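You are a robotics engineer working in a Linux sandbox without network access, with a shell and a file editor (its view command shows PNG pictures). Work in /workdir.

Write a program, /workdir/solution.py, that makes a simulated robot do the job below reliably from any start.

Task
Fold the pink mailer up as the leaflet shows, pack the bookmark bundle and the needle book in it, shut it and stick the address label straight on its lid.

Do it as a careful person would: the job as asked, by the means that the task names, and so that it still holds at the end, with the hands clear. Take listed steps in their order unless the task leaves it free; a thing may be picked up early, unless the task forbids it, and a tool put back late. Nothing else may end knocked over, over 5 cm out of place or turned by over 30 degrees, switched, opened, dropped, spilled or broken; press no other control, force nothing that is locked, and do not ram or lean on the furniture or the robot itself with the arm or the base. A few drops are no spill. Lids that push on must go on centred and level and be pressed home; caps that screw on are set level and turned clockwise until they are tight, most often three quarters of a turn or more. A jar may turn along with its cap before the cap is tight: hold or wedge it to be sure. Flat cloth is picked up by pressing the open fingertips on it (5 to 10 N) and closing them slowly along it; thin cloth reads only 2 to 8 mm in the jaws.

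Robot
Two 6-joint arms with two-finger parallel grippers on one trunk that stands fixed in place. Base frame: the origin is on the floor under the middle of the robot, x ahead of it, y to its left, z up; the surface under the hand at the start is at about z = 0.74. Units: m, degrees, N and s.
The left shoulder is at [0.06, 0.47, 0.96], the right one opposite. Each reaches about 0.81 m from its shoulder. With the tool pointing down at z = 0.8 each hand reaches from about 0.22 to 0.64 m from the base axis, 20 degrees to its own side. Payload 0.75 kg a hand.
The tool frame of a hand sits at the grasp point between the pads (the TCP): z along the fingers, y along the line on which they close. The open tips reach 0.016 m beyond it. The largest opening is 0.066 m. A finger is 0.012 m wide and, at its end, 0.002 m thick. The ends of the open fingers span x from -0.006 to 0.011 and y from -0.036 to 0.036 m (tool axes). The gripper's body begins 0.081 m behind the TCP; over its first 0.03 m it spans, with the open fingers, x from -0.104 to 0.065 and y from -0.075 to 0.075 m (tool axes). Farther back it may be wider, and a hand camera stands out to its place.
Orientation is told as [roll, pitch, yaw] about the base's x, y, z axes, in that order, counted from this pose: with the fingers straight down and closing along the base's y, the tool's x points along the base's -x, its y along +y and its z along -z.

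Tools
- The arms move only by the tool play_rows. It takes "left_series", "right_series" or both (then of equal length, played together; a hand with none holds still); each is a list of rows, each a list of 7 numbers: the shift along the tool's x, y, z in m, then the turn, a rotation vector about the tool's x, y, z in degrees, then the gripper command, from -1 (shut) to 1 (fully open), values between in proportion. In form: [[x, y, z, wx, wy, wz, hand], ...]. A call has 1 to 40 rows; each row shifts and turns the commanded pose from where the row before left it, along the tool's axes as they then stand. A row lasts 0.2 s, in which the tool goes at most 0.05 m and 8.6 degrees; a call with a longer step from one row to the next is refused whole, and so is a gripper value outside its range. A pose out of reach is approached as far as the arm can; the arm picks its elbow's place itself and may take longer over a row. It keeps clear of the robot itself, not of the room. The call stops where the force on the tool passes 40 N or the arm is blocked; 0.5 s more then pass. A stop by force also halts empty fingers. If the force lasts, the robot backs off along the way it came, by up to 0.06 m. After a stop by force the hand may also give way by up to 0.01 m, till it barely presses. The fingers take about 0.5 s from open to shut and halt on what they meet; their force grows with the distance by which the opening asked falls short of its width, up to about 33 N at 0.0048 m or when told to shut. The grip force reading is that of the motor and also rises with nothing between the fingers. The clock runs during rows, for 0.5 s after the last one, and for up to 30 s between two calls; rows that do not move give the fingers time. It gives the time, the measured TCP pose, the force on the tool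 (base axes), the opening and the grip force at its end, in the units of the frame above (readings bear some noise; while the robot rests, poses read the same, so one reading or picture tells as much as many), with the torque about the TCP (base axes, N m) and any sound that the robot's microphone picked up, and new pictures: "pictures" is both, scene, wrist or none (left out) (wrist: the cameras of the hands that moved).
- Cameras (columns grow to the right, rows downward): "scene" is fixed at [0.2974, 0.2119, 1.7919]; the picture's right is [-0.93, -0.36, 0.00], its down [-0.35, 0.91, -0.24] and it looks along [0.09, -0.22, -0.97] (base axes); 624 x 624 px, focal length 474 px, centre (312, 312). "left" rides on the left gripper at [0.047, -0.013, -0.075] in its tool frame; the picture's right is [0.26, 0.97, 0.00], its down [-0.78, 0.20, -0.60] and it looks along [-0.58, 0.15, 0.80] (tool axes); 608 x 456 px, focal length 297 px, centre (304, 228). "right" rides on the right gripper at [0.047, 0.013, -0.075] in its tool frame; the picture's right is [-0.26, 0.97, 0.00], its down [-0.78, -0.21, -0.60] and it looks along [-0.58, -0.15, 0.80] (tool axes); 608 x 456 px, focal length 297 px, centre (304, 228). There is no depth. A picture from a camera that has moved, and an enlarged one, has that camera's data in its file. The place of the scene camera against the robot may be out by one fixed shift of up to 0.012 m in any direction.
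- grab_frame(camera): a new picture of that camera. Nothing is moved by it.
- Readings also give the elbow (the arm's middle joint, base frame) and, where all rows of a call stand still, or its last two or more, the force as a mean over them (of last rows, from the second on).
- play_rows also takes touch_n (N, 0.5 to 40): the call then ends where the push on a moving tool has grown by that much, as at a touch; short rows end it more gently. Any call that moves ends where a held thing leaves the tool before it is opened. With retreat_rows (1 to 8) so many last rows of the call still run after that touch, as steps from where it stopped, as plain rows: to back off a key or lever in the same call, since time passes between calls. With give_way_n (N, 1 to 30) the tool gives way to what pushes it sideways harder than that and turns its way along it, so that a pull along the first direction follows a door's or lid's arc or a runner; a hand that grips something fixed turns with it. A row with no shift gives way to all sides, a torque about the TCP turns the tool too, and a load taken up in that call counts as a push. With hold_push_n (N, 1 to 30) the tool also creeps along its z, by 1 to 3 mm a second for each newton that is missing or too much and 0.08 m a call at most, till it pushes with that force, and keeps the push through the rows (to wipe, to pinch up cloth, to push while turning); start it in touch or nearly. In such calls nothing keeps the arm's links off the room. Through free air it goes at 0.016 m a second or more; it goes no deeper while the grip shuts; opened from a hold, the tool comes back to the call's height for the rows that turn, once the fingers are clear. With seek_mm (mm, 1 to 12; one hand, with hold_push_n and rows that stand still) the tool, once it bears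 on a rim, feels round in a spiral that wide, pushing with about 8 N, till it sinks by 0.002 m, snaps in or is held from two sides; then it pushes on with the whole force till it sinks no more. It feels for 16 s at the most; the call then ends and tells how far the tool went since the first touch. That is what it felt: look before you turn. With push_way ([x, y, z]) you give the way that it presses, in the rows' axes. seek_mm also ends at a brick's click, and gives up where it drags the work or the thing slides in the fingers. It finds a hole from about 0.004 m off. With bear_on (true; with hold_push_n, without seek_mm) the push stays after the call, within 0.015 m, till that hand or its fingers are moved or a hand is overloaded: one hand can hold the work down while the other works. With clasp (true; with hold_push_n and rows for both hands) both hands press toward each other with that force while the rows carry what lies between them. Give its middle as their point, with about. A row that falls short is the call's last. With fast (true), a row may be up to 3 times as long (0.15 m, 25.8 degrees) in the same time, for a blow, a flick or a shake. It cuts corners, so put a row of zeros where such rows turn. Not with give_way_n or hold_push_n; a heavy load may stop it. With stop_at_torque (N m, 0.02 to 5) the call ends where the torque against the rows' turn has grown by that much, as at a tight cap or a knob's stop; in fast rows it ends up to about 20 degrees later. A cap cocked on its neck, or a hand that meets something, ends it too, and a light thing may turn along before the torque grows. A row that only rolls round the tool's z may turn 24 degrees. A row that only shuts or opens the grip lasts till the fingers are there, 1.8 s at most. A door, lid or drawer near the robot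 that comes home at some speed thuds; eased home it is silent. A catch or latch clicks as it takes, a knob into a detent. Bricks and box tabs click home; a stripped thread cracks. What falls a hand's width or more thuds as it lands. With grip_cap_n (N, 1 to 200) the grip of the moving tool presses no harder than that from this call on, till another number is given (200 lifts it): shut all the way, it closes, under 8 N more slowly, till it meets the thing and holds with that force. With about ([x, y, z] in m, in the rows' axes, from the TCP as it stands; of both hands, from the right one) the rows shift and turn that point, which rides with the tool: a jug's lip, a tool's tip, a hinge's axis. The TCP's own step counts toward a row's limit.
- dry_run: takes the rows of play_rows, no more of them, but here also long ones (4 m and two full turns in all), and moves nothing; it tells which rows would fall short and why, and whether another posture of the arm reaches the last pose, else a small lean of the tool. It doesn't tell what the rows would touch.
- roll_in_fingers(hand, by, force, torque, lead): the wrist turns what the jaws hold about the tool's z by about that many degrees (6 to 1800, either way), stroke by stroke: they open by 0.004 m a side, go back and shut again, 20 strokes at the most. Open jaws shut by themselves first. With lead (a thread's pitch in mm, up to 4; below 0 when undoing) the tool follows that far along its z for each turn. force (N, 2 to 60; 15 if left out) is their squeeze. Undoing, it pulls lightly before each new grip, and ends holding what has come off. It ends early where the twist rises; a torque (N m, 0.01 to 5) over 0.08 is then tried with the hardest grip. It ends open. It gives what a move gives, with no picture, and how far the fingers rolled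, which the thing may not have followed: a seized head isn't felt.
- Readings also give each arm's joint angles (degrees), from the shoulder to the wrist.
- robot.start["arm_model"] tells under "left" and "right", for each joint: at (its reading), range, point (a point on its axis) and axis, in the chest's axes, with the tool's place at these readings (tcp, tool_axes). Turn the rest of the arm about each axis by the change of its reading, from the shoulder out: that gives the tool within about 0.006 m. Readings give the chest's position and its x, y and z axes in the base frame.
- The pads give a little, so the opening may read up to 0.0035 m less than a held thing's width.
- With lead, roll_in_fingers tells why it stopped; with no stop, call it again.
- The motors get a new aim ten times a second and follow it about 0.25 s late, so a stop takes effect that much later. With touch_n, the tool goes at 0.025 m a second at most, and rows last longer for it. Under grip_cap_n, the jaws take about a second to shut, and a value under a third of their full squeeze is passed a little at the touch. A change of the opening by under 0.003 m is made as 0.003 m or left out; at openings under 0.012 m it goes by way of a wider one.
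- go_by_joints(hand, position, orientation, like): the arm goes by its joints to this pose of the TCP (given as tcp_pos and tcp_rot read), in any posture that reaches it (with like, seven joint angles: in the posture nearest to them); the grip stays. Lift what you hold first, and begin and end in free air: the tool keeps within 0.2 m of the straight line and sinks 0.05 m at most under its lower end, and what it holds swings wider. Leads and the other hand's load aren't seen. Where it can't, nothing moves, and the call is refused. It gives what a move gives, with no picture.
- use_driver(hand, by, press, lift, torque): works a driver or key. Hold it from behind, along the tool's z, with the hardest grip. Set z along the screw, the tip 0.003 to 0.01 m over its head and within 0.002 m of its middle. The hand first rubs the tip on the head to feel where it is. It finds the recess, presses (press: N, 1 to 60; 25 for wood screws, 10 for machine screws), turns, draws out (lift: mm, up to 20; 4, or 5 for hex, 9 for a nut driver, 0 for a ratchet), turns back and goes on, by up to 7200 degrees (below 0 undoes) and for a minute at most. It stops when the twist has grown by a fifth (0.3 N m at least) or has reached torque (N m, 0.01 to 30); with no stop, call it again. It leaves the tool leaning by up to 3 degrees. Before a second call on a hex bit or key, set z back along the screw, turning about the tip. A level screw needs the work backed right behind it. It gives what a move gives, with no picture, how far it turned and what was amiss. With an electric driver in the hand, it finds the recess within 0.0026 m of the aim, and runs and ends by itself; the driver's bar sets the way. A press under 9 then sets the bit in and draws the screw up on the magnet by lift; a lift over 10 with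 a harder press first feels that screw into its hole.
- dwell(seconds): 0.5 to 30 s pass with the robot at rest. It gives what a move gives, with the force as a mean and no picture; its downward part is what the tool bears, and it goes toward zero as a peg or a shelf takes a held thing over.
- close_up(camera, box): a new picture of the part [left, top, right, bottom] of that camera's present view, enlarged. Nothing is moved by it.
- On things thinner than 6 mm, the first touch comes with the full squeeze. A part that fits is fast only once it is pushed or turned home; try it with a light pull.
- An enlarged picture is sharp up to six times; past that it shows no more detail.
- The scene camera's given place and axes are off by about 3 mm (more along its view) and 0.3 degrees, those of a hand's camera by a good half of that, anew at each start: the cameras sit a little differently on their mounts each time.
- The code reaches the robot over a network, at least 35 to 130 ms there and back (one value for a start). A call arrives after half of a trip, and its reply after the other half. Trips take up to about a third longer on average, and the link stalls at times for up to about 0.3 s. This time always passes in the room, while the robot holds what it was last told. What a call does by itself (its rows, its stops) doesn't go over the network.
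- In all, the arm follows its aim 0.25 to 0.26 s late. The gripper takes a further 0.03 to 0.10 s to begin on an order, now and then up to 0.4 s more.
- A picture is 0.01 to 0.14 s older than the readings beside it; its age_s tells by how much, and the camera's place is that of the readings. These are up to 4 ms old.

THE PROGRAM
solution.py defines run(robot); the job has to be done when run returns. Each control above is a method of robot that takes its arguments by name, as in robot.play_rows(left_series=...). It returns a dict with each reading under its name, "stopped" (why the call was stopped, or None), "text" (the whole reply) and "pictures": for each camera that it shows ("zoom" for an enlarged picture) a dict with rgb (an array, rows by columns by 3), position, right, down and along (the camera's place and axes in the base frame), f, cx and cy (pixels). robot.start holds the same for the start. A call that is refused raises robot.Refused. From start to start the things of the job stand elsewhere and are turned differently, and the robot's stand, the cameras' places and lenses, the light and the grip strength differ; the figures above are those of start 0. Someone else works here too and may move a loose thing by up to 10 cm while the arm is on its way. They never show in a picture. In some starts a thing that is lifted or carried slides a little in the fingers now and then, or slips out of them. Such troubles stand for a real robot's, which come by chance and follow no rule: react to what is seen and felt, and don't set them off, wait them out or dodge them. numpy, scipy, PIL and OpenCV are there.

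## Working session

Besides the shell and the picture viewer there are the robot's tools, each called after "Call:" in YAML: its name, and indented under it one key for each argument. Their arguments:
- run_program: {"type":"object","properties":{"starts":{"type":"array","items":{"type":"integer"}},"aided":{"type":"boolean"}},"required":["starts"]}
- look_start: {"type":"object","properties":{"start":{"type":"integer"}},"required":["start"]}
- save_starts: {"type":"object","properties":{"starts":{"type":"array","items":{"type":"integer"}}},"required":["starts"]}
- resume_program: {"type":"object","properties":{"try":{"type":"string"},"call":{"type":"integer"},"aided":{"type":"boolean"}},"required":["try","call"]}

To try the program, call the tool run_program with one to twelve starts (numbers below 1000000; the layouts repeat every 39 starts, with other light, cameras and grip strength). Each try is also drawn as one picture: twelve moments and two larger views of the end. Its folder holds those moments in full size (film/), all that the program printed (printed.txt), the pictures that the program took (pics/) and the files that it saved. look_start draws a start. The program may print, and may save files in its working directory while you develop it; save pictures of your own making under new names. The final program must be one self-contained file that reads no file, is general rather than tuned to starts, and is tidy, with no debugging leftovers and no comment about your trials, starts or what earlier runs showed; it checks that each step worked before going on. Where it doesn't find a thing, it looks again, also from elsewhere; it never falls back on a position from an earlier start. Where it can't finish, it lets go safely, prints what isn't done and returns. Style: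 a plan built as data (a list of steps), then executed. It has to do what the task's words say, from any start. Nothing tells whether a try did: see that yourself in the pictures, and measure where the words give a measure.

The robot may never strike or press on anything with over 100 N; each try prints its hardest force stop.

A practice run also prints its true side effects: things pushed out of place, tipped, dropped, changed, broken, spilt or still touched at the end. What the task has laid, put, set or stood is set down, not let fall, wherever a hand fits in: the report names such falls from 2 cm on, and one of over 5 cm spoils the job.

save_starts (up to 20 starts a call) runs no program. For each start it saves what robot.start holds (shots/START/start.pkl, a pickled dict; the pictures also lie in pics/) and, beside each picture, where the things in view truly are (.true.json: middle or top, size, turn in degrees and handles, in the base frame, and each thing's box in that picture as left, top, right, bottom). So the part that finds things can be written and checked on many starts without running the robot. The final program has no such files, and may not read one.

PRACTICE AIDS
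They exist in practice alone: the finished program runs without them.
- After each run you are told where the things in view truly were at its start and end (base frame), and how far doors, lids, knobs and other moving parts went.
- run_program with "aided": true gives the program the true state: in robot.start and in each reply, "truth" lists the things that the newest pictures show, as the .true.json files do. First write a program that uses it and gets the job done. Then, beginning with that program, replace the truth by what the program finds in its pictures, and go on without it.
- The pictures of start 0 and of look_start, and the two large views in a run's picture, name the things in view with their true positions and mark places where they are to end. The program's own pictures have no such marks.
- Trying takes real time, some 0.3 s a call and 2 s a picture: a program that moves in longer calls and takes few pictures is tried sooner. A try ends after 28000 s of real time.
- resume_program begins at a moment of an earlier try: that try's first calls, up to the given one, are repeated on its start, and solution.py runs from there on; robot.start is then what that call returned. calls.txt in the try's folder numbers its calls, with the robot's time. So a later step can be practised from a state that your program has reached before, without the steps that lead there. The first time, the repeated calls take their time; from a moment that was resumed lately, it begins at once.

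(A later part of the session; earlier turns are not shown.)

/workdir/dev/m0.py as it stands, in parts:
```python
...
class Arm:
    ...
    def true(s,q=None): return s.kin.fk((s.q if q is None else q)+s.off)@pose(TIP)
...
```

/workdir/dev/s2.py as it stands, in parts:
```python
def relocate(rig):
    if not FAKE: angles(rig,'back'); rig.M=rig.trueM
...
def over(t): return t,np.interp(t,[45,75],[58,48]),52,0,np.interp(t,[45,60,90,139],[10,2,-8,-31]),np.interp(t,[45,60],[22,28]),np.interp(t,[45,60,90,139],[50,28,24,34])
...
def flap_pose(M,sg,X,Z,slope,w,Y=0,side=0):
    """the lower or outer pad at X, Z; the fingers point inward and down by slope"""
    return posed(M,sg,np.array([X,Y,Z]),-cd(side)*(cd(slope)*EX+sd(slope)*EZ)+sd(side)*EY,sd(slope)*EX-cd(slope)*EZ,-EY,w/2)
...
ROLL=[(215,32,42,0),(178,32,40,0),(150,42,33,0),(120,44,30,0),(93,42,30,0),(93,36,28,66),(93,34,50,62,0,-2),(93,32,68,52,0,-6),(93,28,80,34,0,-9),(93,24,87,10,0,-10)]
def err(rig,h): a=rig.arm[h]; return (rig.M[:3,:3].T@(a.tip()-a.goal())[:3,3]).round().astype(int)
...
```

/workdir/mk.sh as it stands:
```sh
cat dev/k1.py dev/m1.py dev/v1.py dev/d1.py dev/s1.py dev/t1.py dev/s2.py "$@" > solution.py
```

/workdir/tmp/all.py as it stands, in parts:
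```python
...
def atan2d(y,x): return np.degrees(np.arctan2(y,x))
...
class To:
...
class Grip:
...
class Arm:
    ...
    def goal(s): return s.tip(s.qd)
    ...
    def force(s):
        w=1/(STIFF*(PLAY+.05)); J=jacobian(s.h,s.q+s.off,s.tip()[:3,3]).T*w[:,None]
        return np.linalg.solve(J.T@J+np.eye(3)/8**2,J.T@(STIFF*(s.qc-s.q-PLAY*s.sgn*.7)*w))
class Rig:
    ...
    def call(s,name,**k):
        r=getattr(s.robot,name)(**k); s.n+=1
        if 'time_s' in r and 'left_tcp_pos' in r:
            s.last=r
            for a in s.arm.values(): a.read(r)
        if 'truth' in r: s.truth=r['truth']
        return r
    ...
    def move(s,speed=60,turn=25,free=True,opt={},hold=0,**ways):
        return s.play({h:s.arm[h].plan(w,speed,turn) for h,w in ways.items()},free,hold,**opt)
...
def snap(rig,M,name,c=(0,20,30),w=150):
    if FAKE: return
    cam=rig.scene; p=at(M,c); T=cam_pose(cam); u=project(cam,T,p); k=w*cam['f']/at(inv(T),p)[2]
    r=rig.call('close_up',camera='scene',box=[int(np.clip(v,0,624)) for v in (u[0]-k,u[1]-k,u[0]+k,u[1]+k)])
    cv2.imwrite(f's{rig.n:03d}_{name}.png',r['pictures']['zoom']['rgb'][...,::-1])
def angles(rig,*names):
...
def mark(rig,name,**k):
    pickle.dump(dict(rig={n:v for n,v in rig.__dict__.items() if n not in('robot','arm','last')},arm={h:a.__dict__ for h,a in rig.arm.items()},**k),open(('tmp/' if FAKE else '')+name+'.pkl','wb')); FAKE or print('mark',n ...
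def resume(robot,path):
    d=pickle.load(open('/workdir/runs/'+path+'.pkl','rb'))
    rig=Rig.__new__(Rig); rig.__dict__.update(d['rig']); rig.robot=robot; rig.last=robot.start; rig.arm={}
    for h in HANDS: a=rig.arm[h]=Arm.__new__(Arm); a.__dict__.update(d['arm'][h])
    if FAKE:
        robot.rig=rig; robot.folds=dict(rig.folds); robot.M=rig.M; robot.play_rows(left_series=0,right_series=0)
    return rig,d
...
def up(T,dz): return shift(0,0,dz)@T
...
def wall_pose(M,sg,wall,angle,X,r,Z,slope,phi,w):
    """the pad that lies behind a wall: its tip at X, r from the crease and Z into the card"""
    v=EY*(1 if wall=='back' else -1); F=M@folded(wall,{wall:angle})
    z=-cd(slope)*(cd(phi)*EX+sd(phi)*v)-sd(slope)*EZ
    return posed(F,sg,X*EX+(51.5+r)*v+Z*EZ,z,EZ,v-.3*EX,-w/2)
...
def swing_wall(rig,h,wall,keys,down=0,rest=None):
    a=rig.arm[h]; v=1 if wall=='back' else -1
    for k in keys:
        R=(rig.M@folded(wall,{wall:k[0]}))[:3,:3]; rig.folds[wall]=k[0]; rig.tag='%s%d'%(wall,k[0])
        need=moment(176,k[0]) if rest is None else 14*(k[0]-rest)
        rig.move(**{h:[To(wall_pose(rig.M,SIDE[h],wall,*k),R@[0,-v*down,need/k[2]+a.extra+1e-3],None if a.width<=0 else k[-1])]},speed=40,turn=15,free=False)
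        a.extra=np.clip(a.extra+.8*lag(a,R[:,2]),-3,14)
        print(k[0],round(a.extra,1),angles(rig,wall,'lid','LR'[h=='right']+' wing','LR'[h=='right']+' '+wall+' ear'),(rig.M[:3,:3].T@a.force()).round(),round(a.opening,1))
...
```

```bash
cd /workdir && cat dev/s2.py dev/e18.py dev/e19.py dev/fake.py dev/geo.py tmp/lib.py; ls runs/039_start24 runs/039_start24/film; cat runs/039_start24/printed.txt
```

```text
def relocate(rig):
    if not FAKE: angles(rig,'back'); rig.M=rig.trueM
FRONT=[(0,150,26,5,42,-15,66),(0,124,26,5,42,-15,66),(2,72,46,4,38,-20,66),(15,72,48,-2,31,-15,66),(30,68,50,0,22,0,66),(45,62,51,0,10,20,50),(60,60,51,0,2,30,28),(76,60,51,0,0,32,22),(92,60,51,0,-4,32,22)]
def over(t): return t,np.interp(t,[45,75],[58,48]),52,0,np.interp(t,[45,60,90,139],[10,2,-8,-31]),np.interp(t,[45,60],[22,28]),np.interp(t,[45,60,90,139],[50,28,24,34])
def hold(rig,h,k,force,bend):
    press(rig,h,stand(rig.M,SIDE[h],*k),force,bend); relocate(rig); print('holder',at(inv(rig.M),rig.arm[h].tip()[:3,3]).round(1))
def front_wall(rig,h):
    o=OTHER[h]; sg=SIDE[h]; a=rig.arm[h]; M=rig.M; n='LR'[h=='right']
    rig.tag='off'; let_up(rig,o); park(rig,o); relocate(rig); M=rig.M
    rig.tag='pry'; pry(rig,h,n+' front ear',lambda t,w:pry_pose(M,sg,(134.6,-77),EX,53,EY,0,t,w),53,6,28,1); relocate(rig); M=rig.M
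    rig.tag='near'; travel(rig,h,shift(0,-30*sg,60)@wall_pose(M,sg,'front',*FRONT[0]),-1); hold(rig,o,((30,0,3),26,-12,-130),25,-1)
    rig.move(**{h:[up(wall_pose(rig.M,sg,'front',*FRONT[0]),4)]}); rig.settle(h); a.extra=0; mark(rig,'under')
    swing_wall(rig,h,'front',FRONT); a.extra=0; rig.folds[n+' front ear']=5
    rig.move(**{h:[To(wall_pose(rig.M,sg,'front',*FRONT[6]),(0,0,0),28),To(wall_pose(rig.M,sg,'front',*FRONT[5])@shift(0,0,0),None,50),wall_pose(rig.M,sg,'front',38,62,51,0,16,15,50)]},free=False); rig.folds['front']=46; print(angles(rig)); mark(rig,'lifted')
    rig.tag='hop'; let_up(rig,o); hold(rig,o,((77,23,3),39,-10,100),26,1)
    swing_wall(rig,h,'front',[over(t) for t in(50,62,76,90,105,118,130,139,139)],4); snap(rig,rig.M,'f139',(0,0,50),170); mark(rig,'f139')
def front_end(rig,h,goal):
    o=OTHER[h]; sg=SIDE[h]; a=rig.arm[h]
    rig.call('dwell',seconds=30); a.extra=0
    swing_wall(rig,h,'front',[over(112),over(85)],0,85); relocate(rig)
    K=lambda M,Z,w:wall_pose(M,sg,'front',82,48,50,Z,0,30,w)
    rig.move(**{h:[To(K(rig.M,-8,19),(0,0,0),19)]},free=False); rig.tag='off'; let_up(rig,o,up(rig.arm[o].goal(),70))
    rig.held={h:2.8}; rig.move(**{h:[To(K(rig.M,0,2.8),None,3),Grip(0,4)]},speed=20,free=False); rig.M=goal
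    rig.tag='square'; rig.move(**{h:[K(goal,0,2.8)]},speed=30,turn=10,free=False,hold=2); rig.held={}
    rig.move(**{h:[Grip(30),back(K(goal,0,2.8),60)]},free=False); print(angles(rig)); mark(rig,'frontdone')
EARS=[(155,-18,14),(121,-18,14),(120,6,26),(110,26,34),(92,36,35),(75,34,32),(65,26,24),(61,15,13)]
def ear_pose(M,sg,wall,angle,X,Z,w): return wall_pose(M,sg,wall,angle,X,28,Z-w,0,32,w)
def flap_pose(M,sg,X,Z,slope,w,Y=0,side=0):
    """the lower or outer pad at X, Z; the fingers point inward and down by slope"""
    return posed(M,sg,np.array([X,Y,Z]),-cd(side)*(cd(slope)*EX+sd(slope)*EZ)+sd(side)*EY,sd(slope)*EX-cd(slope)*EZ,-EY,w/2)
HOOK=[(228,4,42,66,0),(204,4,42,66,0),(186,12,40,66,0),(176,36,32,66,0),(152,64,28,66,0),(126,78,28,66,0)]
ROLL=[(215,32,42,0),(178,32,40,0),(150,42,33,0),(120,44,30,0),(93,42,30,0),(93,36,28,66),(93,34,50,62,0,-2),(93,32,68,52,0,-6),(93,28,80,34,0,-9),(93,24,87,10,0,-10)]

def err(rig,h): a=rig.arm[h]; return (rig.M[:3,:3].T@(a.tip()-a.goal())[:3,3]).round().astype(int)
def fold_ear(rig,h,wall):
    sg=SIDE[h]; n='LR'[h=='right']+' '+wall+' ear'; a=rig.arm[h]; P=lambda k:ear_pose(rig.M,sg,wall,rig.folds[wall],*k); rig.tag=n
    _,bend=ease(rig,h,[P(k) for k in EARS]); travel(rig,h,P(EARS[0]),bend,14); rig.settle(h)
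    rig.move(**{h:[To(P(k),None,k[2]) for k in EARS[1:5]]},speed=50,free=False); rig.folds[n]=90; print(angles(rig,n,wall),err(rig,h))
    rig.move(**{h:[To(P(k),None,k[2]) for k in EARS[5:7]]},speed=30,free=False); rig.folds[n]=135; print(angles(rig,n,wall),err(rig,h))
    rig.folds[n]=160; rig.move(**{h:[To(P(EARS[7]),None,EARS[7][2])]},speed=15,free=False,hold=3); print(angles(rig,n,wall),err(rig,h),round(a.opening,1)); rig.call('dwell',seconds=5)
    rig.folds[n]=88; rig.move(**{h:[To(P((72,34,38)),None,38),To(P((96,34,42)),None,42),P((140,34,42))]},speed=40,free=False); print(angles(rig))
def learn(rig):
    if not FAKE: angles(rig); rig.folds.update(rig.true); rig.M=rig.trueM
def raise_side(rig,h):
    sg=SIDE[h]; n='LR'[h=='right']+' '; a=rig.arm[h]; A=lambda:angles(rig,n+'outer',n+'top',n+'inner',n+'front ear',n+'back ear')
    rig.tag='pry'; pry(rig,h,n+'inner',lambda t,w:pry_pose(rig.M,sg,(213.3,19),EX,61.5,-EY,-12,t,w),61.5,11,33,0); relocate(rig)
    P=lambda k:flap_pose(rig.M,sg,*k); _,bend=ease(rig,h,[P(k) for k in HOOK+ROLL])
    rig.tag='hook'; travel(rig,h,up(P(HOOK[0]),30),bend,66,[up(P(HOOK[0]),4)]); rig.settle(h)
    for k in HOOK: rig.move(**{h:[P(k)]},speed=50,free=False); print(k[:2],A(),err(rig,h))
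    rig.move(**{h:[P((185,50,30,66)),To(P((235,40,42,66)),None,66),Grip(0),P(ROLL[0])]},speed=80,free=False); print(A()); mark(rig,'hooked')
    for k in ROLL[1:]:
        rig.tag='roll%d'%k[3]; rig.move(**{h:[To(P(k),None,k[3])]},speed=40,turn=20,free=False); print(k,A(),err(rig,h),round(a.opening),rig.last.get('sound',''))
    snap(rig,rig.M,'side',(50*sg,0,30),130); mark(rig,'rolled')
def run(robot):
    rig,_=resume(robot,'037_start24/frontdone'); rig.folds.update(front=81,back=76); learn(rig)
    hold(rig,'right',((42,-12,3),32,-5,-120),25,-1)
    fold_ear(rig,'left','front'); learn(rig); fold_ear(rig,'left','back'); learn(rig); mark(rig,'ears')
    raise_side(rig,'left')
def run(robot):
    rig,_=resume(robot,'037_start24/frontdone'); rig.folds.update(front=81,back=76); learn(rig)
    hold(rig,'right',((42,-12,3),32,-5,-120),25,-1); h='left'; sg=-1; wall='front'; n='L front ear'; a=rig.arm[h]
    P=lambda k:ear_pose(rig.M,sg,wall,rig.folds[wall],*k)
    _,bend=ease(rig,h,[P(k) for k in EARS]); travel(rig,h,P(EARS[0]),bend,8); rig.settle(h); mark(rig,'earnear')
    for i,k in enumerate([(108,-22,8),(106,-8,16),(104,5,24),(101,17,30),(98,29,35),(88,34,33)]):
        r=rig.move(left=[To(P(k),None,k[2])],speed=50,free=False,opt=dict(pictures='wrist')); cv2.imwrite(f'w{i}.png',r['pictures']['left']['rgb'][...,::-1]); print(k,angles(rig,n,wall),err(rig,h),a.opening)
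"""offline stand-in: python3 dev/fake.py START [-v] (runs solution.py; checks reach, joints, clearances)"""
import sys,json,glob,pickle,numpy as np
G={}; exec(open('solution.py').read(),G); exec(open('dev/geo.py').read(),G); globals().update({k:v for k,v in G.items() if k[0]!='_'})
def truth_of(n):
    t={}
    for f in glob.glob(f'shots/{n%39}/pics/*.true.json'):
        d=json.load(open(f)); t.update({x['name']:x for x in (d if isinstance(d,list) else d['things'])})
    return list(t.values())
class Fake:
    def __init__(s,n,verbose=True):
        s.start=pickle.load(open(f'shots/{n%39}/start.pkl','rb')); s.start['truth']=truth_of(n); s.things=things_of(s.start['truth'])
        s.r=dict(s.start); s.rows=0; s.folds={}; s.M=None; s.verbose=verbose; s.log=[]
    def watch(s,rig,steps):
        s.rig=rig; o=[]; worst={}; new=dict(getattr(rig,'folds',{})); M=getattr(rig,'M',None); n=len(next(iter(steps.values())))
        for i in sorted(set(list(range(0,n,2))+[n-1])):
            t=(i+1)/n; st={h:((steps[h][i][0],steps[h][i][1]) if h in steps else (rig.arm[h].qd,rig.arm[h].width)) for h in HANDS}
            st={h:(q,w if w>0 or not hasattr(rig,'held') else rig.held.get(h,0)) for h,(q,w) in st.items()}
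            f={k:s.folds.get(k,0)*(1-t)+v*t for k,v in new.items()}
            for k,d in clearances(st,between(s.M,M,t) if s.M is not None else M,f,s.things).items(): worst[k]=min(worst.get(k,99),d)
        s.folds=new; s.M=M; s.rows+=n
        for h,p in steps.items():
            Q=np.array([x[0] for x in p]); m=np.abs(Q[:,4]).min(); o.append(h[0]+(f' SING{m:.0f}' if m<12 else '')+(str(Q[-1].round().astype(int)) if '-q' in sys.argv else ''))
        lim=lambda k:-4.6 if 'tip' in k[0] and not k[1].startswith('r.') else -1.9 if 'fing' in k[0] and not k[1].startswith('r.') else 15 if k[1]=='robot' or k[1].startswith('r.') else 5
        bad={k:d for k,d in worst.items() if d<lim(k)}; tag=getattr(rig,'tag','') or 'line%d'%next(f.lineno for f in __import__('inspect').stack() if f.function not in('watch','play','move','settle','together'))
        s.log.append((tag,bad))
        if s.verbose and (bad or '-v' in sys.argv or 'SING' in ''.join(o)): print('  ',tag,n,*o,*[f'{a}/{b}:{d:.0f}' for (a,b),d in bad.items()])
    def play_rows(s,**k):
        for h in HANDS:
            if h+'_series' in k:
                a=s.rig.arm[h]; T=fk(h,a.qd); sg=-1 if h=='left' else 1
                s.r[h+'_tcp_pos']=T[:3,3]/1000; s.r[h+'_tcp_rot']=Rotation.from_matrix(T[:3,:3]@DOWN).as_euler('xyz',degrees=True)
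                s.r[h+'_joint angles']=np.insert(a.qd*[sg,1,1,sg,1,sg],2,0); s.r[h+'_opening']=max(a.width,getattr(s.rig,'held',{}).get(h,0))/1000
        return dict(s.r,text='',stopped=None)
    def dwell(s,**k): return dict(s.r,text='',stopped=None)
G['FAKE']=True
if __name__=='__main__':
    G['print']=(lambda *a,**k:print(*a) if len(a)>1 and isinstance(a[1],str) and a[1] in HANDS else None) if '-p' in sys.argv else lambda *a,**k:print(*a) if a[0]=='tight way' else None
    f=Fake(int(sys.argv[1])); G['run'](f); print('rows',f.rows)
def box_pts(x,y,z,step=8):
    g=[np.linspace(a,b,max(2,int(abs(b-a)/step)+1)) for a,b in (x,y,z)]; P=np.array(np.meshgrid(*g)).reshape(3,-1).T
    return P[np.any([(P[:,i]==g[i][0])|(P[:,i]==g[i][-1]) for i in range(3)],0)]
def cyl_pts(r,z0,z1,step=12):
    a=np.arange(0,360,30); return np.array([(r*cd(t),r*sd(t),z) for z in np.arange(z0,z1+1,step) for t in a])
def finger_pts():
    P=[]
    for d in np.r_[0:20:2,20:89:4]:
        y0=np.interp(d,[0,25,75,88],[0,1,6,6]); y1=np.interp(d,[0,53,70,88],[2.2,24,26,26]); x0=np.interp(d,[0,75,88],[-5.8,-32,-32]); x1=np.interp(d,[0,55,70,88],[5.8,16,26,26])
        P.append(box_pts((x0,x1),(y0,y1),(-d,-d),3 if d<20 else 6) if d==0 else np.array([(x,y,-d) for x in np.linspace(x0,x1,5) for y in (y0,y1)]+[(x,y,-d) for x in (x0,x1) for y in np.linspace(y0,y1,4)[1:-1]]))
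    return np.vstack(P)
FP=finger_pts()
BODYD={'rail':box_pts((-32,20),(-77,77),(-117,-88)),'cam':box_pts((20,62),(-30,30),(-108,-83)),'D405':np.vstack([box_pts((-122,-60),(-27,27),(-155,-110)),box_pts((-60,-30),(-20,20),(-135,-110))]),'wrist':cyl_pts(33,-235,-117)-[2.5,0,0]}
def hand_pts(h,q,w):
    L=links(h,q); T=L[5]@TIP; w=max(w,0)/2; o={}
    for n,s in(('-',-1),('+',1)):
        P=(FP+[0,w,0])*[1,s,1]; k=P[:,2]>-11; o['tip'+n]=at(T,P[k]); o['fing'+n]=at(T,P[~k])
    for n,P in BODYD.items(): o[n]=at(T,P)
    o['fore']=at(L[3],cyl_pts(30,-300,10,20))
    return o
def poly_sd(poly,P):
    poly=np.array(poly,float); a=poly; b=np.roll(poly,-1,0); e=b-a; w=P[:,None]-a
    t=np.clip((w*e).sum(2)/(e*e).sum(1),0,1); d=np.linalg.norm(w-t[...,None]*e,axis=2).min(1)
    c=((a[:,1]>P[:,None,1])!=(b[:,1]>P[:,None,1]))&(w[...,0]<e[:,0]*w[...,1]/np.where(e[:,1]==0,1e-9,e[:,1]))
    return np.where(c.sum(1)%2==1,-d,d)
def panel_dist(name,T,P):
    Q=at(inv(T),P); z=np.abs(Q[:,2]-THICK/2)-THICK/2; k=z<20
    if not k.any(): return 20
    d=poly_sd(PANELS[name][3],Q[k,:2]); z=z[k]; out=np.where((d>0)|(z>0),np.hypot(np.maximum(d,0),np.maximum(z,0)),np.maximum(d,z)).min()
    s=Q[k,2][(d<0)&(z<12)]-THICK/2
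    if len(s) and s.min()<0<s.max(): out=min(out,max(d[z<5].min() if (z<5).any() else -3,-min(-s.min(),s.max())-1.4))
    return out
def box_dist(T,half,P):
    d=np.abs(at(inv(T),P))-half; return (np.linalg.norm(np.maximum(d,0),axis=1)+np.minimum(d.max(1),0)).min()
def clearances(state,M,folds,things={},hands=HANDS):
    """state: hand -> (q,width). returns {(what,what):distance}"""
    pts={h:hand_pts(h,*state[h]) for h in state}; o={}
    Ts={n:M@folded(n,folds) for n in PANELS} if M is not None else {}
    for h in hands:
        for n,P in pts[h].items():
            key=h[0]+'.'+n; o[key,'table']=P[:,2].min()-TABLE
            o[key,'robot']=box_dist(shift(-140,0,825),np.array([300,700,35]),P)
            for t,(T,half) in things.items(): o[key,t]=box_dist(T,half,P)
            for p,T in Ts.items(): o[key,p]=panel_dist(p,T,P)
    if len(state)==2:
        names=list(pts['right']); B=np.vstack(list(pts['right'].values())); lab=np.repeat(range(len(names)),[len(p) for p in pts['right'].values()]); tree=cKDTree(B)
        for n,P in pts['left'].items():
            d,j=tree.query(P); o['l.'+n,'r.'+names[lab[j[d.argmin()]]]]=d.min()-5
    return o
def things_of(truth):
    o={}
    for t in truth:
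        c=np.array(t.get('centre',t.get('top',[0,0,0])))*1000; T=shift(c[0],c[1],TABLE)@Rz(t.get('yaw',0))
        if t['name']=='address label': o['feeder']=(T@shift(0,36,38),np.array([60,71,38]))
        if t['name']=='white order tray': o['tray']=(T@shift(0,0,10),np.array([85,115,11]))
    return o
import sys,os
os.system('cat dev/k1.py dev/m1.py dev/v1.py dev/d1.py dev/s1.py dev/t1.py dev/s2.py > tmp/all.py')
import json,glob,pickle
exec(open('tmp/all.py').read()); exec(open('dev/geo.py').read())
def truth_of(n):
    t={}
    for f in glob.glob(f'shots/{n%39}/pics/*.true.json'):
        d=json.load(open(f)); t.update({x['name']:x for x in (d if isinstance(d,list) else d['things'])})
    return list(t.values())
def sol(h,T):
    qs=[q for q in ik(h,T@inv(TIP)) if np.all(q>LIMITS[:,0]+3) and np.all(q<LIMITS[:,1]-3)]
    return min(qs,key=lambda q:abs(q[3])) if qs else None
def reach(h,T): return np.linalg.norm(at(T,(0,0,-216))-SHOULDER[h])
M0=shift(380,0,TABLE)@Rz(-90)
def cloud(w):
    P=[(FP+[0,max(w,0)/2,0])*[1,s,1] for s in(-1,1)]; P=np.vstack(P); k=P[:,2]>-11
    return P[k],P[~k],np.vstack(list(BODYD.values()))
def clear(T,w,foldsets,M=M0,others=(),skip=(),detail=False):
    """least room of fingers (x2) and body"""
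    tip,fing,body=[at(T,P) for P in cloud(w)]; o={'table':body[:,2].min()-TABLE,'robot':box_dist(shift(-140,0,825),np.array([300,700,35]),body)-10}
    for f in foldsets:
        for n in PANELS:
            F=folded(n,f)
            if n in skip or abs(F[2,2]-1)<1e-6: continue
            F=M@F; o[n]=min(o.get(n,99),panel_dist(n,F,body)); o['f.'+n]=min(o.get('f.'+n,99),2*panel_dist(n,F,fing))
    for tree in others: o['hand']=min(o.get('hand',99),tree.query(np.vstack([fing,body]))[0].min()-12)
    k=min(o,key=o.get)
    return {k:round(v) for k,v in o.items() if v<15} if detail else (o[k],k)
def tree_of(T,w): return cKDTree(at(T,np.vstack(cloud(w))))
def arm_ok(h,T,ys=(-45,15,70),xs=(0,)):
    r=99; br=[]
    for y in ys:
      for x in xs:
        qs=ik(h,shift(x,y,0)@T@inv(TIP))
        if not qs: return -1,0
        br.append([min((q-LIMITS[:,0]).min(),(LIMITS[:,1]-q).min(),abs(q[4])-10,(q[2]-30)/2) for q in qs])
    m=np.min(br,0); return m.max(),(1,-1)[m.argmax()]
runs/039_start24:
calls.txt
ears.pkl
film
film.png
hooked.pkl
pics
printed.txt
rolled.pkl
s277_side.png
solution.py

runs/039_start24/film:
00_274s.png
01_293s.png
02_306s.png
03_319s.png
04_330s.png
05_357s.png
06_366s.png
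07_370s.png
08_377s.png
09_381s.png
10_387s.png
11_390s.png
holder [ 43.2 -13.3   3.4]
front=84 LFE=88 @[370  37 741]-90 [-3  0 -1]
front=83 LFE=138 @[371  36 741]-91 [-4  1 -2]
front=76 LFE=160 @[372  36 741]-92 [-4 -1 -4] 13.3
front=74 back=75 LFE=93 @[372  35 741]-92
back=82 LBE=84 @[372  35 741]-92 [-5  1 -5]
back=74 LBE=138 @[372  35 741]-92 [-5  2 -2]
back=76 LBE=164 @[371  35 741]-91 [-2  2 -2] 11.2
front=74 back=75 LFE=93 LBE=96 LW=12 @[371  35 741]-91
mark ears 229
pry L inner 59.2 54.6 LI=35 @[371  35 741]-92 LI=13 @[371  35 741]-92
(228, 4) LFE=93 LO=0 LT=-1 LI=13 @[371  35 741]-92 [0 0 1]
(204, 4) LFE=93 LBE=96 LO=0 LT=-0 LI=13 @[371  35 741]-92 [ 1 -1  2]
(186, 12) LFE=93 LBE=96 LO=4 LT=2 LI=17 @[371  35 741]-92 [ 0 -1 -1]
(176, 36) LFE=93 LBE=96 LO=13 LT=4 LI=18 @[371  35 741]-92 [-2 -1 -2]
(152, 64) LFE=93 LBE=96 LO=34 LT=7 LI=23 @[371  35 741]-92 [-4  2 -3]
(126, 78) LFE=93 LBE=96 LO=57 LT=6 LI=21 @[371  35 741]-92 [-3  1 -2]
LFE=93 LO=25 LT=1 LI=15 @[371  35 741]-92
mark hooked 258
(178, 32, 40, 0) LFE=93 LBE=96 LO=25 LT=1 LI=15 @[371  35 741]-92 [-1 -1  1] 0 
(150, 42, 33, 0) LFE=93 LBE=96 LO=36 LT=2 LI=16 @[371  35 741]-92 [-1  0  0] 0 
(120, 44, 30, 0) LFE=93 LBE=96 LO=53 LT=1 LI=14 @[371  35 741]-92 [-3  2 -1] 0 
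(93, 42, 30, 0) LFE=93 LBE=96 LO=85 LT=1 LI=14 @[371  35 741]-92 [-4  2 -1] 0 
(93, 36, 28, 66) LFE=124 LBE=124 LO=98 LT=9 LI=24 @[371  35 741]-92 [-4  3 -3] 66 
(93, 34, 50, 62, 0, -2) LFE=128 LBE=128 LO=99 LT=37 LI=34 @[371  35 741]-92 [-3  2 -2] 63 
(93, 32, 68, 52, 0, -6) LFE=120 LBE=119 LO=98 LT=67 LI=35 @[371  35 741]-92 [-2  2  0] 52 
(93, 28, 80, 34, 0, -9) LFE=111 LBE=111 LO=98 LT=30 LI=92 @[372  35 741]-92 [ 4  3 11] 36 
(93, 24, 87, 10, 0, -10) LFE=89 LBE=89 LO=89 LT=49 LI=112 @[372  35 741]-92 [2 4 7] 19 
mark rolled 277
```

View /workdir/runs/039_start24/s277_side.png

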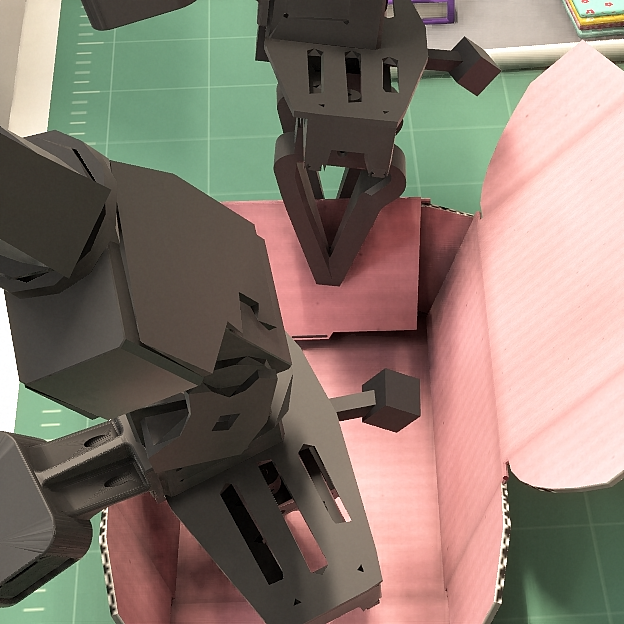

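View /workdir/runs/039_start24/film.png

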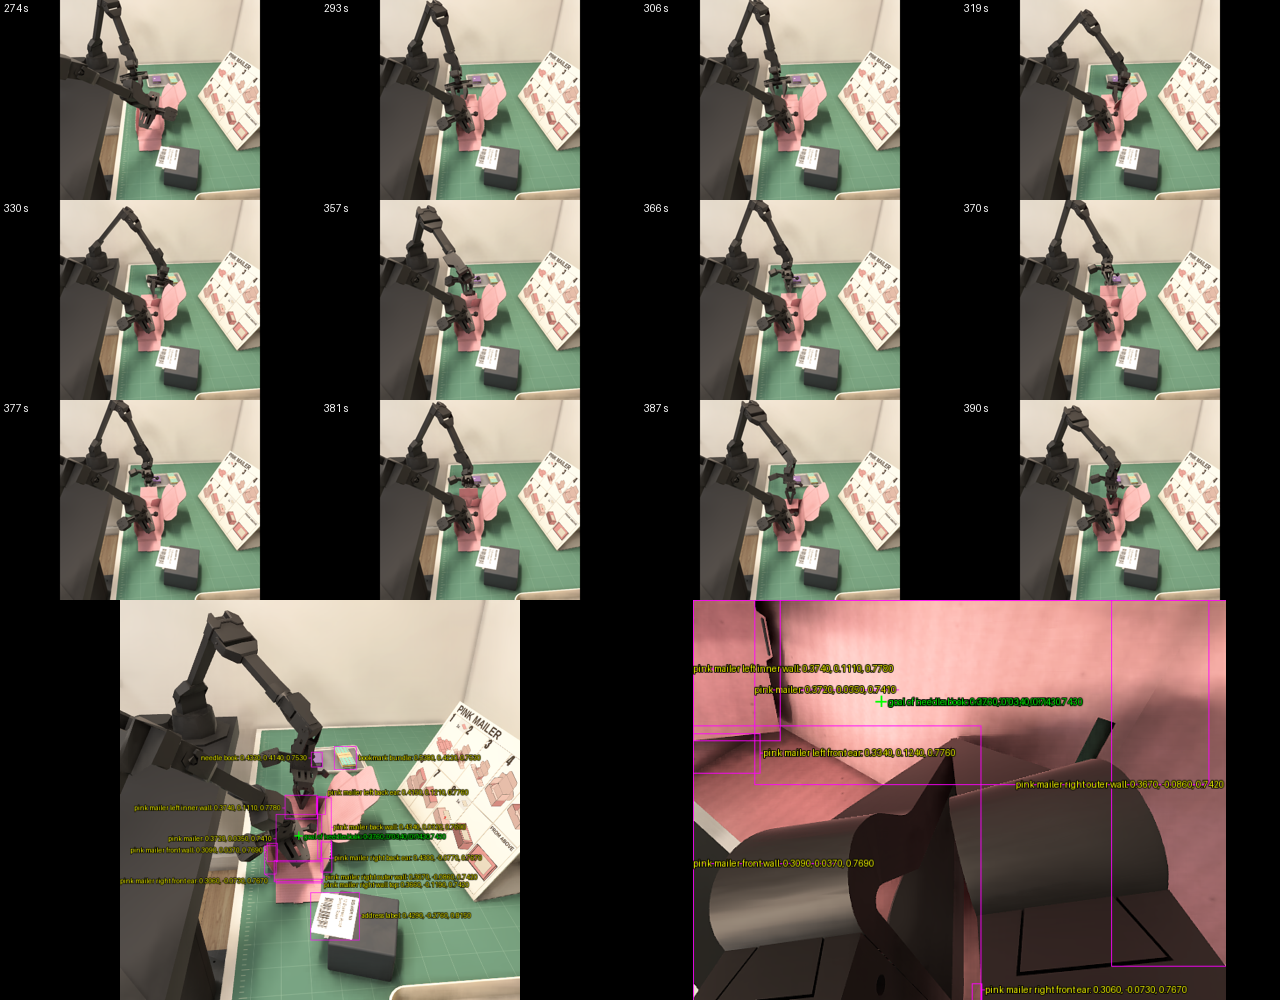

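View /workdir/tmp/leaf.png

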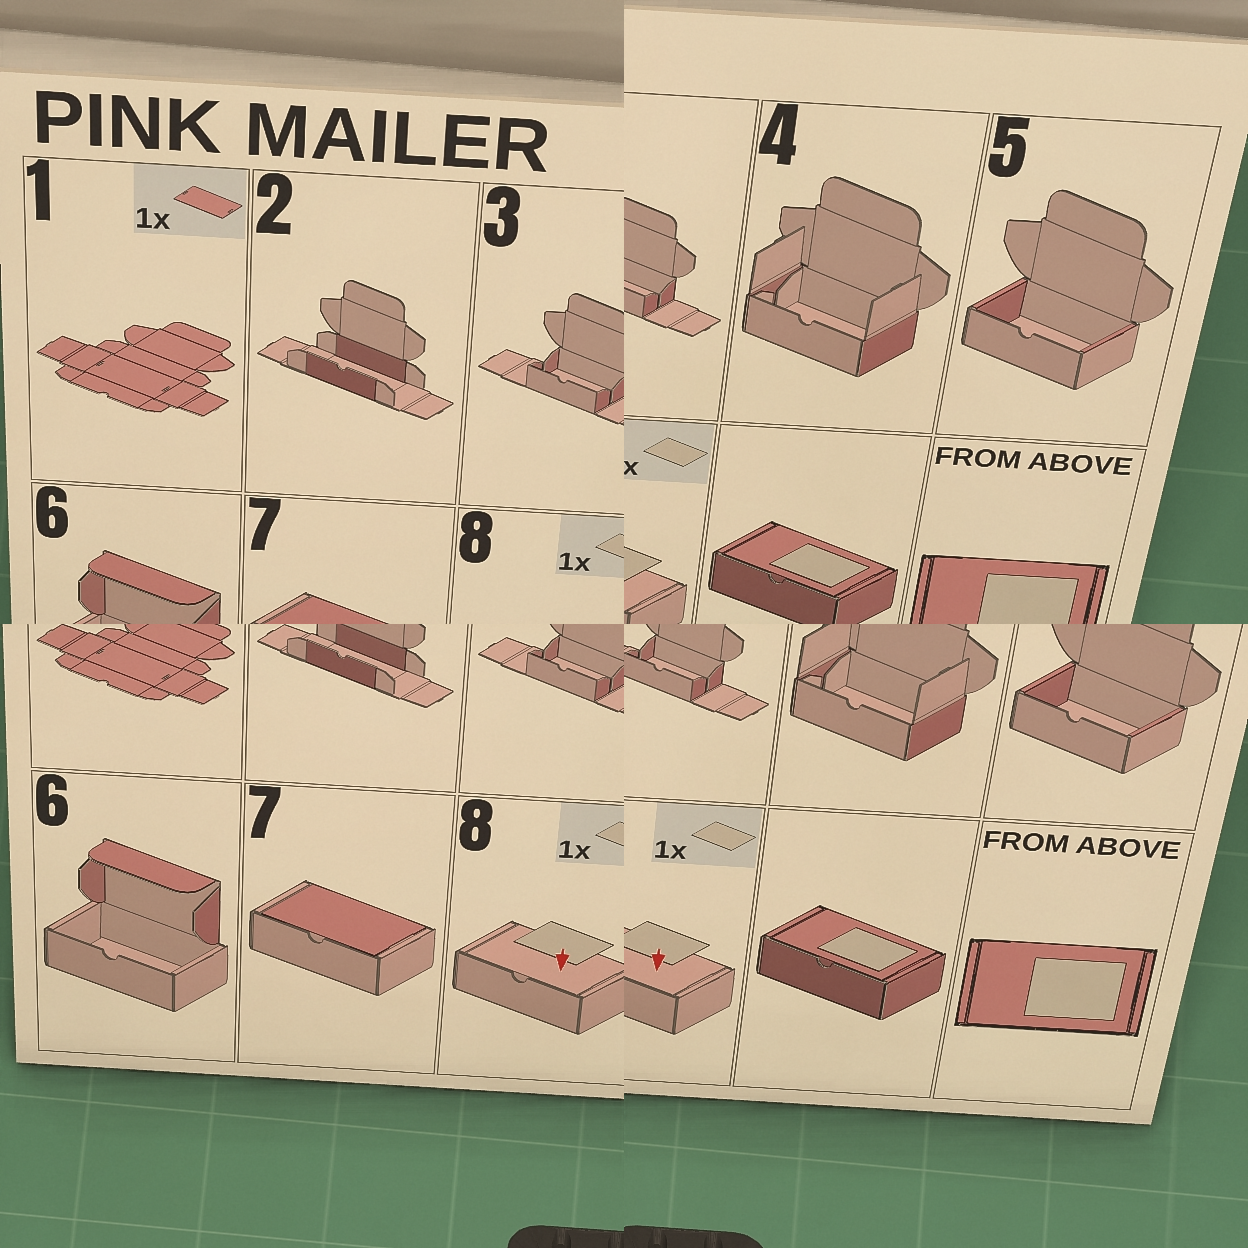

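```bash
cd /workdir && cat > dev/e20.py <<'E'
def two(B,A,side=0): return (*B,atan2d(B[0]-A[0],A[1]-B[1]),float(np.hypot(B[0]-A[0],A[1]-B[1])),0,side)
def run(robot):
    rig,_=resume(robot,'039_start24/hooked'); h='left'; sg=-1; n='L '; a=rig.arm[h]
    A=lambda:angles(rig,n+'outer',n+'top',n+'inner',n+'front ear',n+'back ear','front','back'); P=lambda k:flap_pose(rig.M,sg,*k)
    rig.move(**{h:[To(P(k),None,k[3]) for k in ROLL[1:5]]},speed=50,free=False)
    for k in [ROLL[5],two((94,34),(47,72),-2),two((98,32),(55,60),-4),two((99,30),(63,45),-6),two((98,27),(73,32),-8),two((95.5,25),(81,26),-9),two((92.5,23),(83,23),-10),two((91,22),(85,21.5),-10)]:
        r=rig.move(**{h:[To(P(k),None,k[3])]},speed=30,turn=20,free=False); print(np.round(k[:4]),A(),err(rig,h),round(a.opening,1),[l for l in r['text'].split('\n') if 'sound' in l or 'click' in l])
    snap(rig,rig.M,'side',(50*sg,0,30),100); mark(rig,'rolled')
    rig.move(**{h:[Grip(40),up(a.goal(),70)]},free=False); print(angles(rig)); snap(rig,rig.M,'side',(50*sg,0,30),100)
E
sh mk.sh dev/e20.py; python3 dev/fake.py 24
```

```text
   hook 14 l l.rail/L inner:2Traceback (most recent call last):
  File "/workdir/dev/fake.py", line 38, in <module>
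    f=Fake(int(sys.argv[1])); G['run'](f); print('rows',f.rows)
                              ~~~~~~~~^^^
  File "<string>", line 525, in run
  File "/workdir/dev/fake.py", line 37, in <lambda>
    G['print']=(lambda *a,**k:print(*a) if len(a)>1 and isinstance(a[1],str) and a[1] in HANDS else None) if '-p' in sys.argv else lambda *a,**k:print(*a) if a[0]=='tight way' else None
                                                                                                                                                              ^^^^^^^^^^^^^^^^^
ValueError: The truth value of an array with more than one element is ambiguous. Use a.any() or a.all()
```

Call:
resume_program:
  try: "039_start24"
  call: 258
  aided: true

```text
start 24: the program ran to its end; ended at 393 s after 24 calls; force stops 0; side effects: order box is still touched; picture: runs/040_start24/film.png
truly, at the start (base frame, m): pink mailer middle [0.38, 0.101, 0.741], turned -79.0 degrees; bookmark bundle middle [0.538, 0.422, 0.753], turned -84.0 degrees; pink mailer inside top [0.384, 0.102, 0.743], turned -79.0 degrees; needle book middle [0.433, 0.414, 0.753], turned -90.0 degrees; address label middle [0.429, -0.276, 0.815], turned -107.0 degrees; pink mailer right front ear middle [0.322, -0.022, 0.741], turned to -0.0 degrees (shut 90.0, open 0.0); pink mailer right outer wall middle [0.402, -0.017, 0.741], turned to -0.0 degrees (shut 90.0, open 0.0); pink mailer front wall middle [0.301, 0.086, 0.741], turned to 0.0 degrees (shut 90.0, open 0.0); pink mailer right wall top middle [0.409, -0.05, 0.741], turned to -0.0 degrees (shut 90.0, open 0.0); pink mailer right inner wall middle [0.414, -0.081, 0.741], turned to -0.0 degrees (shut 90.0, open 0.0); white order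 tray middle [0.483, 0.418, 0.746], turned -86.0 degrees; pink mailer left lid wing middle [0.519, 0.23, 0.741], turned to 0.0 degrees (shut 90.0, open 0.0); pink mailer left back ear middle [0.437, 0.224, 0.741], turned to 0.0 degrees (shut 90.0, open 0.0); pink mailer left inner wall middle [0.345, 0.283, 0.741], turned to -0.0 degrees (shut 90.0, open 0.0); pink mailer right back ear middle [0.479, 0.008, 0.741], turned to 0.0 degrees (shut 90.0, open 0.0); pink mailer left wall top middle [0.351, 0.252, 0.741], turned to -0.0 degrees (shut 90.0, open 0.0)
truly, at the end (base frame, m): pink mailer middle [0.377, 0.039, 0.741], turned -95.0 degrees; bookmark bundle middle [0.538, 0.422, 0.753], turned -84.0 degrees; pink mailer inside top [0.381, 0.039, 0.743], turned -95.0 degrees; needle book middle [0.433, 0.414, 0.753], turned -90.0 degrees; address label middle [0.429, -0.276, 0.815], turned -107.0 degrees; pink mailer left inner wall middle [0.387, 0.142, 0.811], turned to 61.4 degrees (shut 90.0, open 0.0); pink mailer right outer wall middle [0.366, -0.081, 0.742], turned to 0.1 degrees (shut 90.0, open 0.0); pink mailer right front ear middle [0.307, -0.065, 0.768], turned to -1.0 degrees (shut 90.0, open 0.0); pink mailer left wall top middle [0.389, 0.166, 0.792], turned to 31.8 degrees (shut 90.0, open 0.0); pink mailer front wall middle [0.317, 0.045, 0.769], turned to 73.0 degrees (shut 90.0, open 0.0); pink mailer left front ear middle [0.347, 0.131, 0.775], turned to 87.5 degrees (shut 90.0, open 0.0); pink mailer left back ear middle [0.424, 0.124, 0.775], turned to 87.2 degrees (shut 90.0, open 0.0); pink mailer left outer wall middle [0.387, 0.148, 0.765], turned to 52.4 degrees (shut 90.0, open 0.0); pink mailer right back ear middle [0.427, -0.076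, 0.768], turned to -1.0 degrees (shut 90.0, open 0.0); pink mailer right wall top middle [0.363, -0.113, 0.742], turned to -0.0 degrees (shut 90.0, open 0.0); pink mailer back wall middle [0.437, 0.033, 0.77], turned to 72.2 degrees (shut 90.0, open 0.0)
truly, parts that move: pink mailer right front ear turns from 90 (shut) to 0 (open) degrees: -0 at the start, -1.1 to -0 on the way, -1 at the end; pink mailer right outer wall turns from 90 (shut) to 0 (open) degrees: -0 at the start, -0 to 0.7 on the way, 0.1 at the end; pink mailer front wall turns from 90 (shut) to 0 (open) degrees: 0 at the start, 0 to 84.6 on the way, 73 at the end; pink mailer right wall top turns from 90 (shut) to 0 (open) degrees: -0 at the start, -0.1 to -0 on the way, -0 at the end; pink mailer right inner wall turns from 90 (shut) to 0 (open) degrees: -0 at the start, -0 to -0 on the way, -0 at the end; pink mailer left lid wing turns from 90 (shut) to 0 (open) degrees: 0 at the start, 0 to 12.2 on the way, 11.5 at the end; pink mailer left back ear turns from 90 (shut) to 0 (open) degrees: 0 at the start, -1.1 to 164.4 on the way, 87.2 at the end; pink mailer left inner wall turns from 90 (shut) to 0 (open) degrees: -0 at the start, -0 to 111.5 on the way, 61.4 at the end
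[93 36 28 66] front=74 back=74 LFE=116 LBE=115 LO=96 LT=8 LI=22 @[377  30 741]-96 [-4  4 -3] 65.8 []
[94. 34. 51. 60.] front=73 back=72 LFE=120 LBE=120 LO=97 LT=40 LI=34 @[377  30 741]-96 [-2  2 -1] 60.2 []
[98. 32. 57. 51.] front=73 back=72 LFE=99 LBE=99 LO=91 LT=62 LI=35 @[377  30 741]-96 [1 2 2] 51.4 []
[99. 30. 67. 39.] front=73 back=72 LFE=94 LBE=94 LO=89 LT=61 LI=70 @[377  30 741]-96 [1 2 3] 39.2 []
STOP 269 stopped in row 3 (left hand): the held thing left the tool; the commanded pose is now the measured one
[98. 27. 79. 25.] front=73 back=72 LFE=89 LBE=89 LO=89 LT=52 LI=97 @[377  30 741]-96 [0 0 0] 26.2 []
[96. 25. 86. 15.] front=73 back=72 LFE=89 LBE=89 LO=89 LT=50 LI=108 @[377  30 741]-96 [6 2 9] 19.6 []
[92. 23. 90. 10.] front=73 back=72 LFE=89 LBE=89 LO=89 LT=48 LI=110 @[377  30 741]-96 [ 6  2 11] 19.9 []
[91. 22. 95.  6.] front=73 back=72 LFE=89 LBE=89 LO=89 LT=48 LI=111 @[377  30 741]-96 [ 6  2 11] 20.6 []
mark rolled 277
front=73 back=72 LFE=88 LBE=87 LO=52 LT=32 LI=61 @[377  39 741]-95
```

```bash
cd /workdir && sed -i "s/print(\*a) if a\[0\]=='tight way' else None/print(*a) if isinstance(a[0],str) and a[0]=='tight way' else None/" dev/fake.py && cat > dev/e21.py <<'E'
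def run(robot):
    rig,_=resume(robot,'035_start24/f139'); h='left'; a=rig.arm[h]; sg=-1
    for i in range(4): rig.call('dwell',seconds=30); print(angles(rig,'front','back'),a.force().round(1))
    a.extra=0; swing_wall(rig,h,'front',[over(112),over(88)],0,88); relocate(rig)
    rig.move(**{h:[To(wall_pose(rig.M,sg,'front',84,48,50,-15,0,30,40),(0,0,0),40)]},free=False)
    for t in(1,10,20,30,30,30): rig.call('dwell',seconds=t); angles(rig,'front','back'); print(t,rig.true['front'],rig.true['back'],rig.true.get('lid'))
E
sh mk.sh dev/e21.py
```

```text
(no output)
```

Call:
resume_program:
  try: "035_start24"
  call: 171
  aided: true

```text
start 24: the program ran to its end; ended at 482 s after 30 calls; force stops 0; side effects: order box is still touched; picture: runs/041_start24/film.png
truly, at the start (base frame, m): pink mailer middle [0.38, 0.101, 0.741], turned -79.0 degrees; bookmark bundle middle [0.538, 0.422, 0.753], turned -84.0 degrees; pink mailer inside top [0.384, 0.102, 0.743], turned -79.0 degrees; needle book middle [0.433, 0.414, 0.753], turned -90.0 degrees; address label middle [0.429, -0.276, 0.815], turned -107.0 degrees; pink mailer right front ear middle [0.322, -0.022, 0.741], turned to -0.0 degrees (shut 90.0, open 0.0); pink mailer right outer wall middle [0.402, -0.017, 0.741], turned to -0.0 degrees (shut 90.0, open 0.0); pink mailer front wall middle [0.301, 0.086, 0.741], turned to 0.0 degrees (shut 90.0, open 0.0); pink mailer right wall top middle [0.409, -0.05, 0.741], turned to -0.0 degrees (shut 90.0, open 0.0); pink mailer right inner wall middle [0.414, -0.081, 0.741], turned to -0.0 degrees (shut 90.0, open 0.0); white order tray middle [0.483, 0.418, 0.746], turned -86.0 degrees; pink mailer left lid wing middle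 [0.519, 0.23, 0.741], turned to 0.0 degrees (shut 90.0, open 0.0); pink mailer left back ear middle [0.437, 0.224, 0.741], turned to 0.0 degrees (shut 90.0, open 0.0); pink mailer left inner wall middle [0.345, 0.283, 0.741], turned to -0.0 degrees (shut 90.0, open 0.0); pink mailer right back ear middle [0.479, 0.008, 0.741], turned to 0.0 degrees (shut 90.0, open 0.0); pink mailer left wall top middle [0.351, 0.252, 0.741], turned to -0.0 degrees (shut 90.0, open 0.0)
truly, at the end (base frame, m): pink mailer middle [0.388, 0.038, 0.741], turned -101.0 degrees; bookmark bundle middle [0.538, 0.422, 0.753], turned -84.0 degrees; pink mailer inside top [0.392, 0.037, 0.743], turned -101.0 degrees; needle book middle [0.433, 0.414, 0.753], turned -90.0 degrees; address label middle [0.429, -0.276, 0.815], turned -107.0 degrees; pink mailer right outer wall middle [0.366, -0.08, 0.742], turned to 0.2 degrees (shut 90.0, open 0.0); pink mailer right back ear middle [0.426, -0.081, 0.769], turned to -0.9 degrees (shut 90.0, open 0.0); pink mailer left front ear middle [0.354, 0.156, 0.769], turned to -2.4 degrees (shut 90.0, open 0.0); pink mailer front wall middle [0.334, 0.048, 0.77], turned to 83.1 degrees (shut 90.0, open 0.0); pink mailer right wall top middle [0.36, -0.113, 0.742], turned to -0.1 degrees (shut 90.0, open 0.0); pink mailer right front ear middle [0.314, -0.06, 0.769], turned to -1.0 degrees (shut 90.0, open 0.0); pink mailer left outer wall middle [0.411, 0.156, 0.742], turned to -0.0 degrees (shut 90.0, open 0.0); pink mailer back wall middle [0.446, 0.027, 0.77], turned to 75.7 degrees (shut 90.0, open 0.0); pink mailer right inner wall middle [0.354, -0.144, 0.742], turned to -0.0 degrees (shut 90.0, open 0.0); pink mailer left wall top middle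 [0.417, 0.189, 0.742], turned to 0.9 degrees (shut 90.0, open 0.0); pink mailer right lid wing middle [0.466, -0.08, 0.837], turned to -0.0 degrees (shut 90.0, open 0.0)
truly, parts that move: pink mailer right front ear turns from 90 (shut) to 0 (open) degrees: -0 at the start, -9.9 to -0 on the way, -1 at the end; pink mailer right outer wall turns from 90 (shut) to 0 (open) degrees: -0 at the start, -0 to 0.3 on the way, 0.2 at the end; pink mailer front wall turns from 90 (shut) to 0 (open) degrees: 0 at the start, 0 to 139.6 on the way, 83.1 at the end; pink mailer right wall top turns from 90 (shut) to 0 (open) degrees: -0 at the start, -0.1 to -0 on the way, -0.1 at the end; pink mailer right inner wall turns from 90 (shut) to 0 (open) degrees: -0 at the start, -0 to -0 on the way, -0 at the end; pink mailer left lid wing turns from 90 (shut) to 0 (open) degrees: 0 at the start, 0 to 0 on the way, 0 at the end; pink mailer left back ear turns from 90 (shut) to 0 (open) degrees: 0 at the start, -1.2 to 0 on the way, -1.1 at the end; pink mailer left inner wall turns from 90 (shut) to 0 (open) degrees: -0 at the start, -0 to -0 on the way, -0 at the end
front=139 back=76 @[388  38 741]-101 [4.5 0.2 0.7]
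front=140 back=76 @[388  38 741]-101 [ 5.4 -1.4 -1. ]
front=140 back=76 @[388  38 741]-101 [ 3.9  0.2 -1. ]
front=140 back=76 @[388  38 741]-101 [ 3.8  0.3 -1.1]
112 -3.0 front=105 LFE=-3 @[388  38 741]-101 [ 1.  1. -1.] 29.0
88 -0.3 front=83 LFE=-3 @[389  38 741]-101 [10.  8. -1.] 25.9
1 83.2 75.7 None
10 83.2 75.7 None
20 83.2 75.7 None
30 83.1 75.7 None
30 83.1 75.7 None
30 83.1 75.7 None
```

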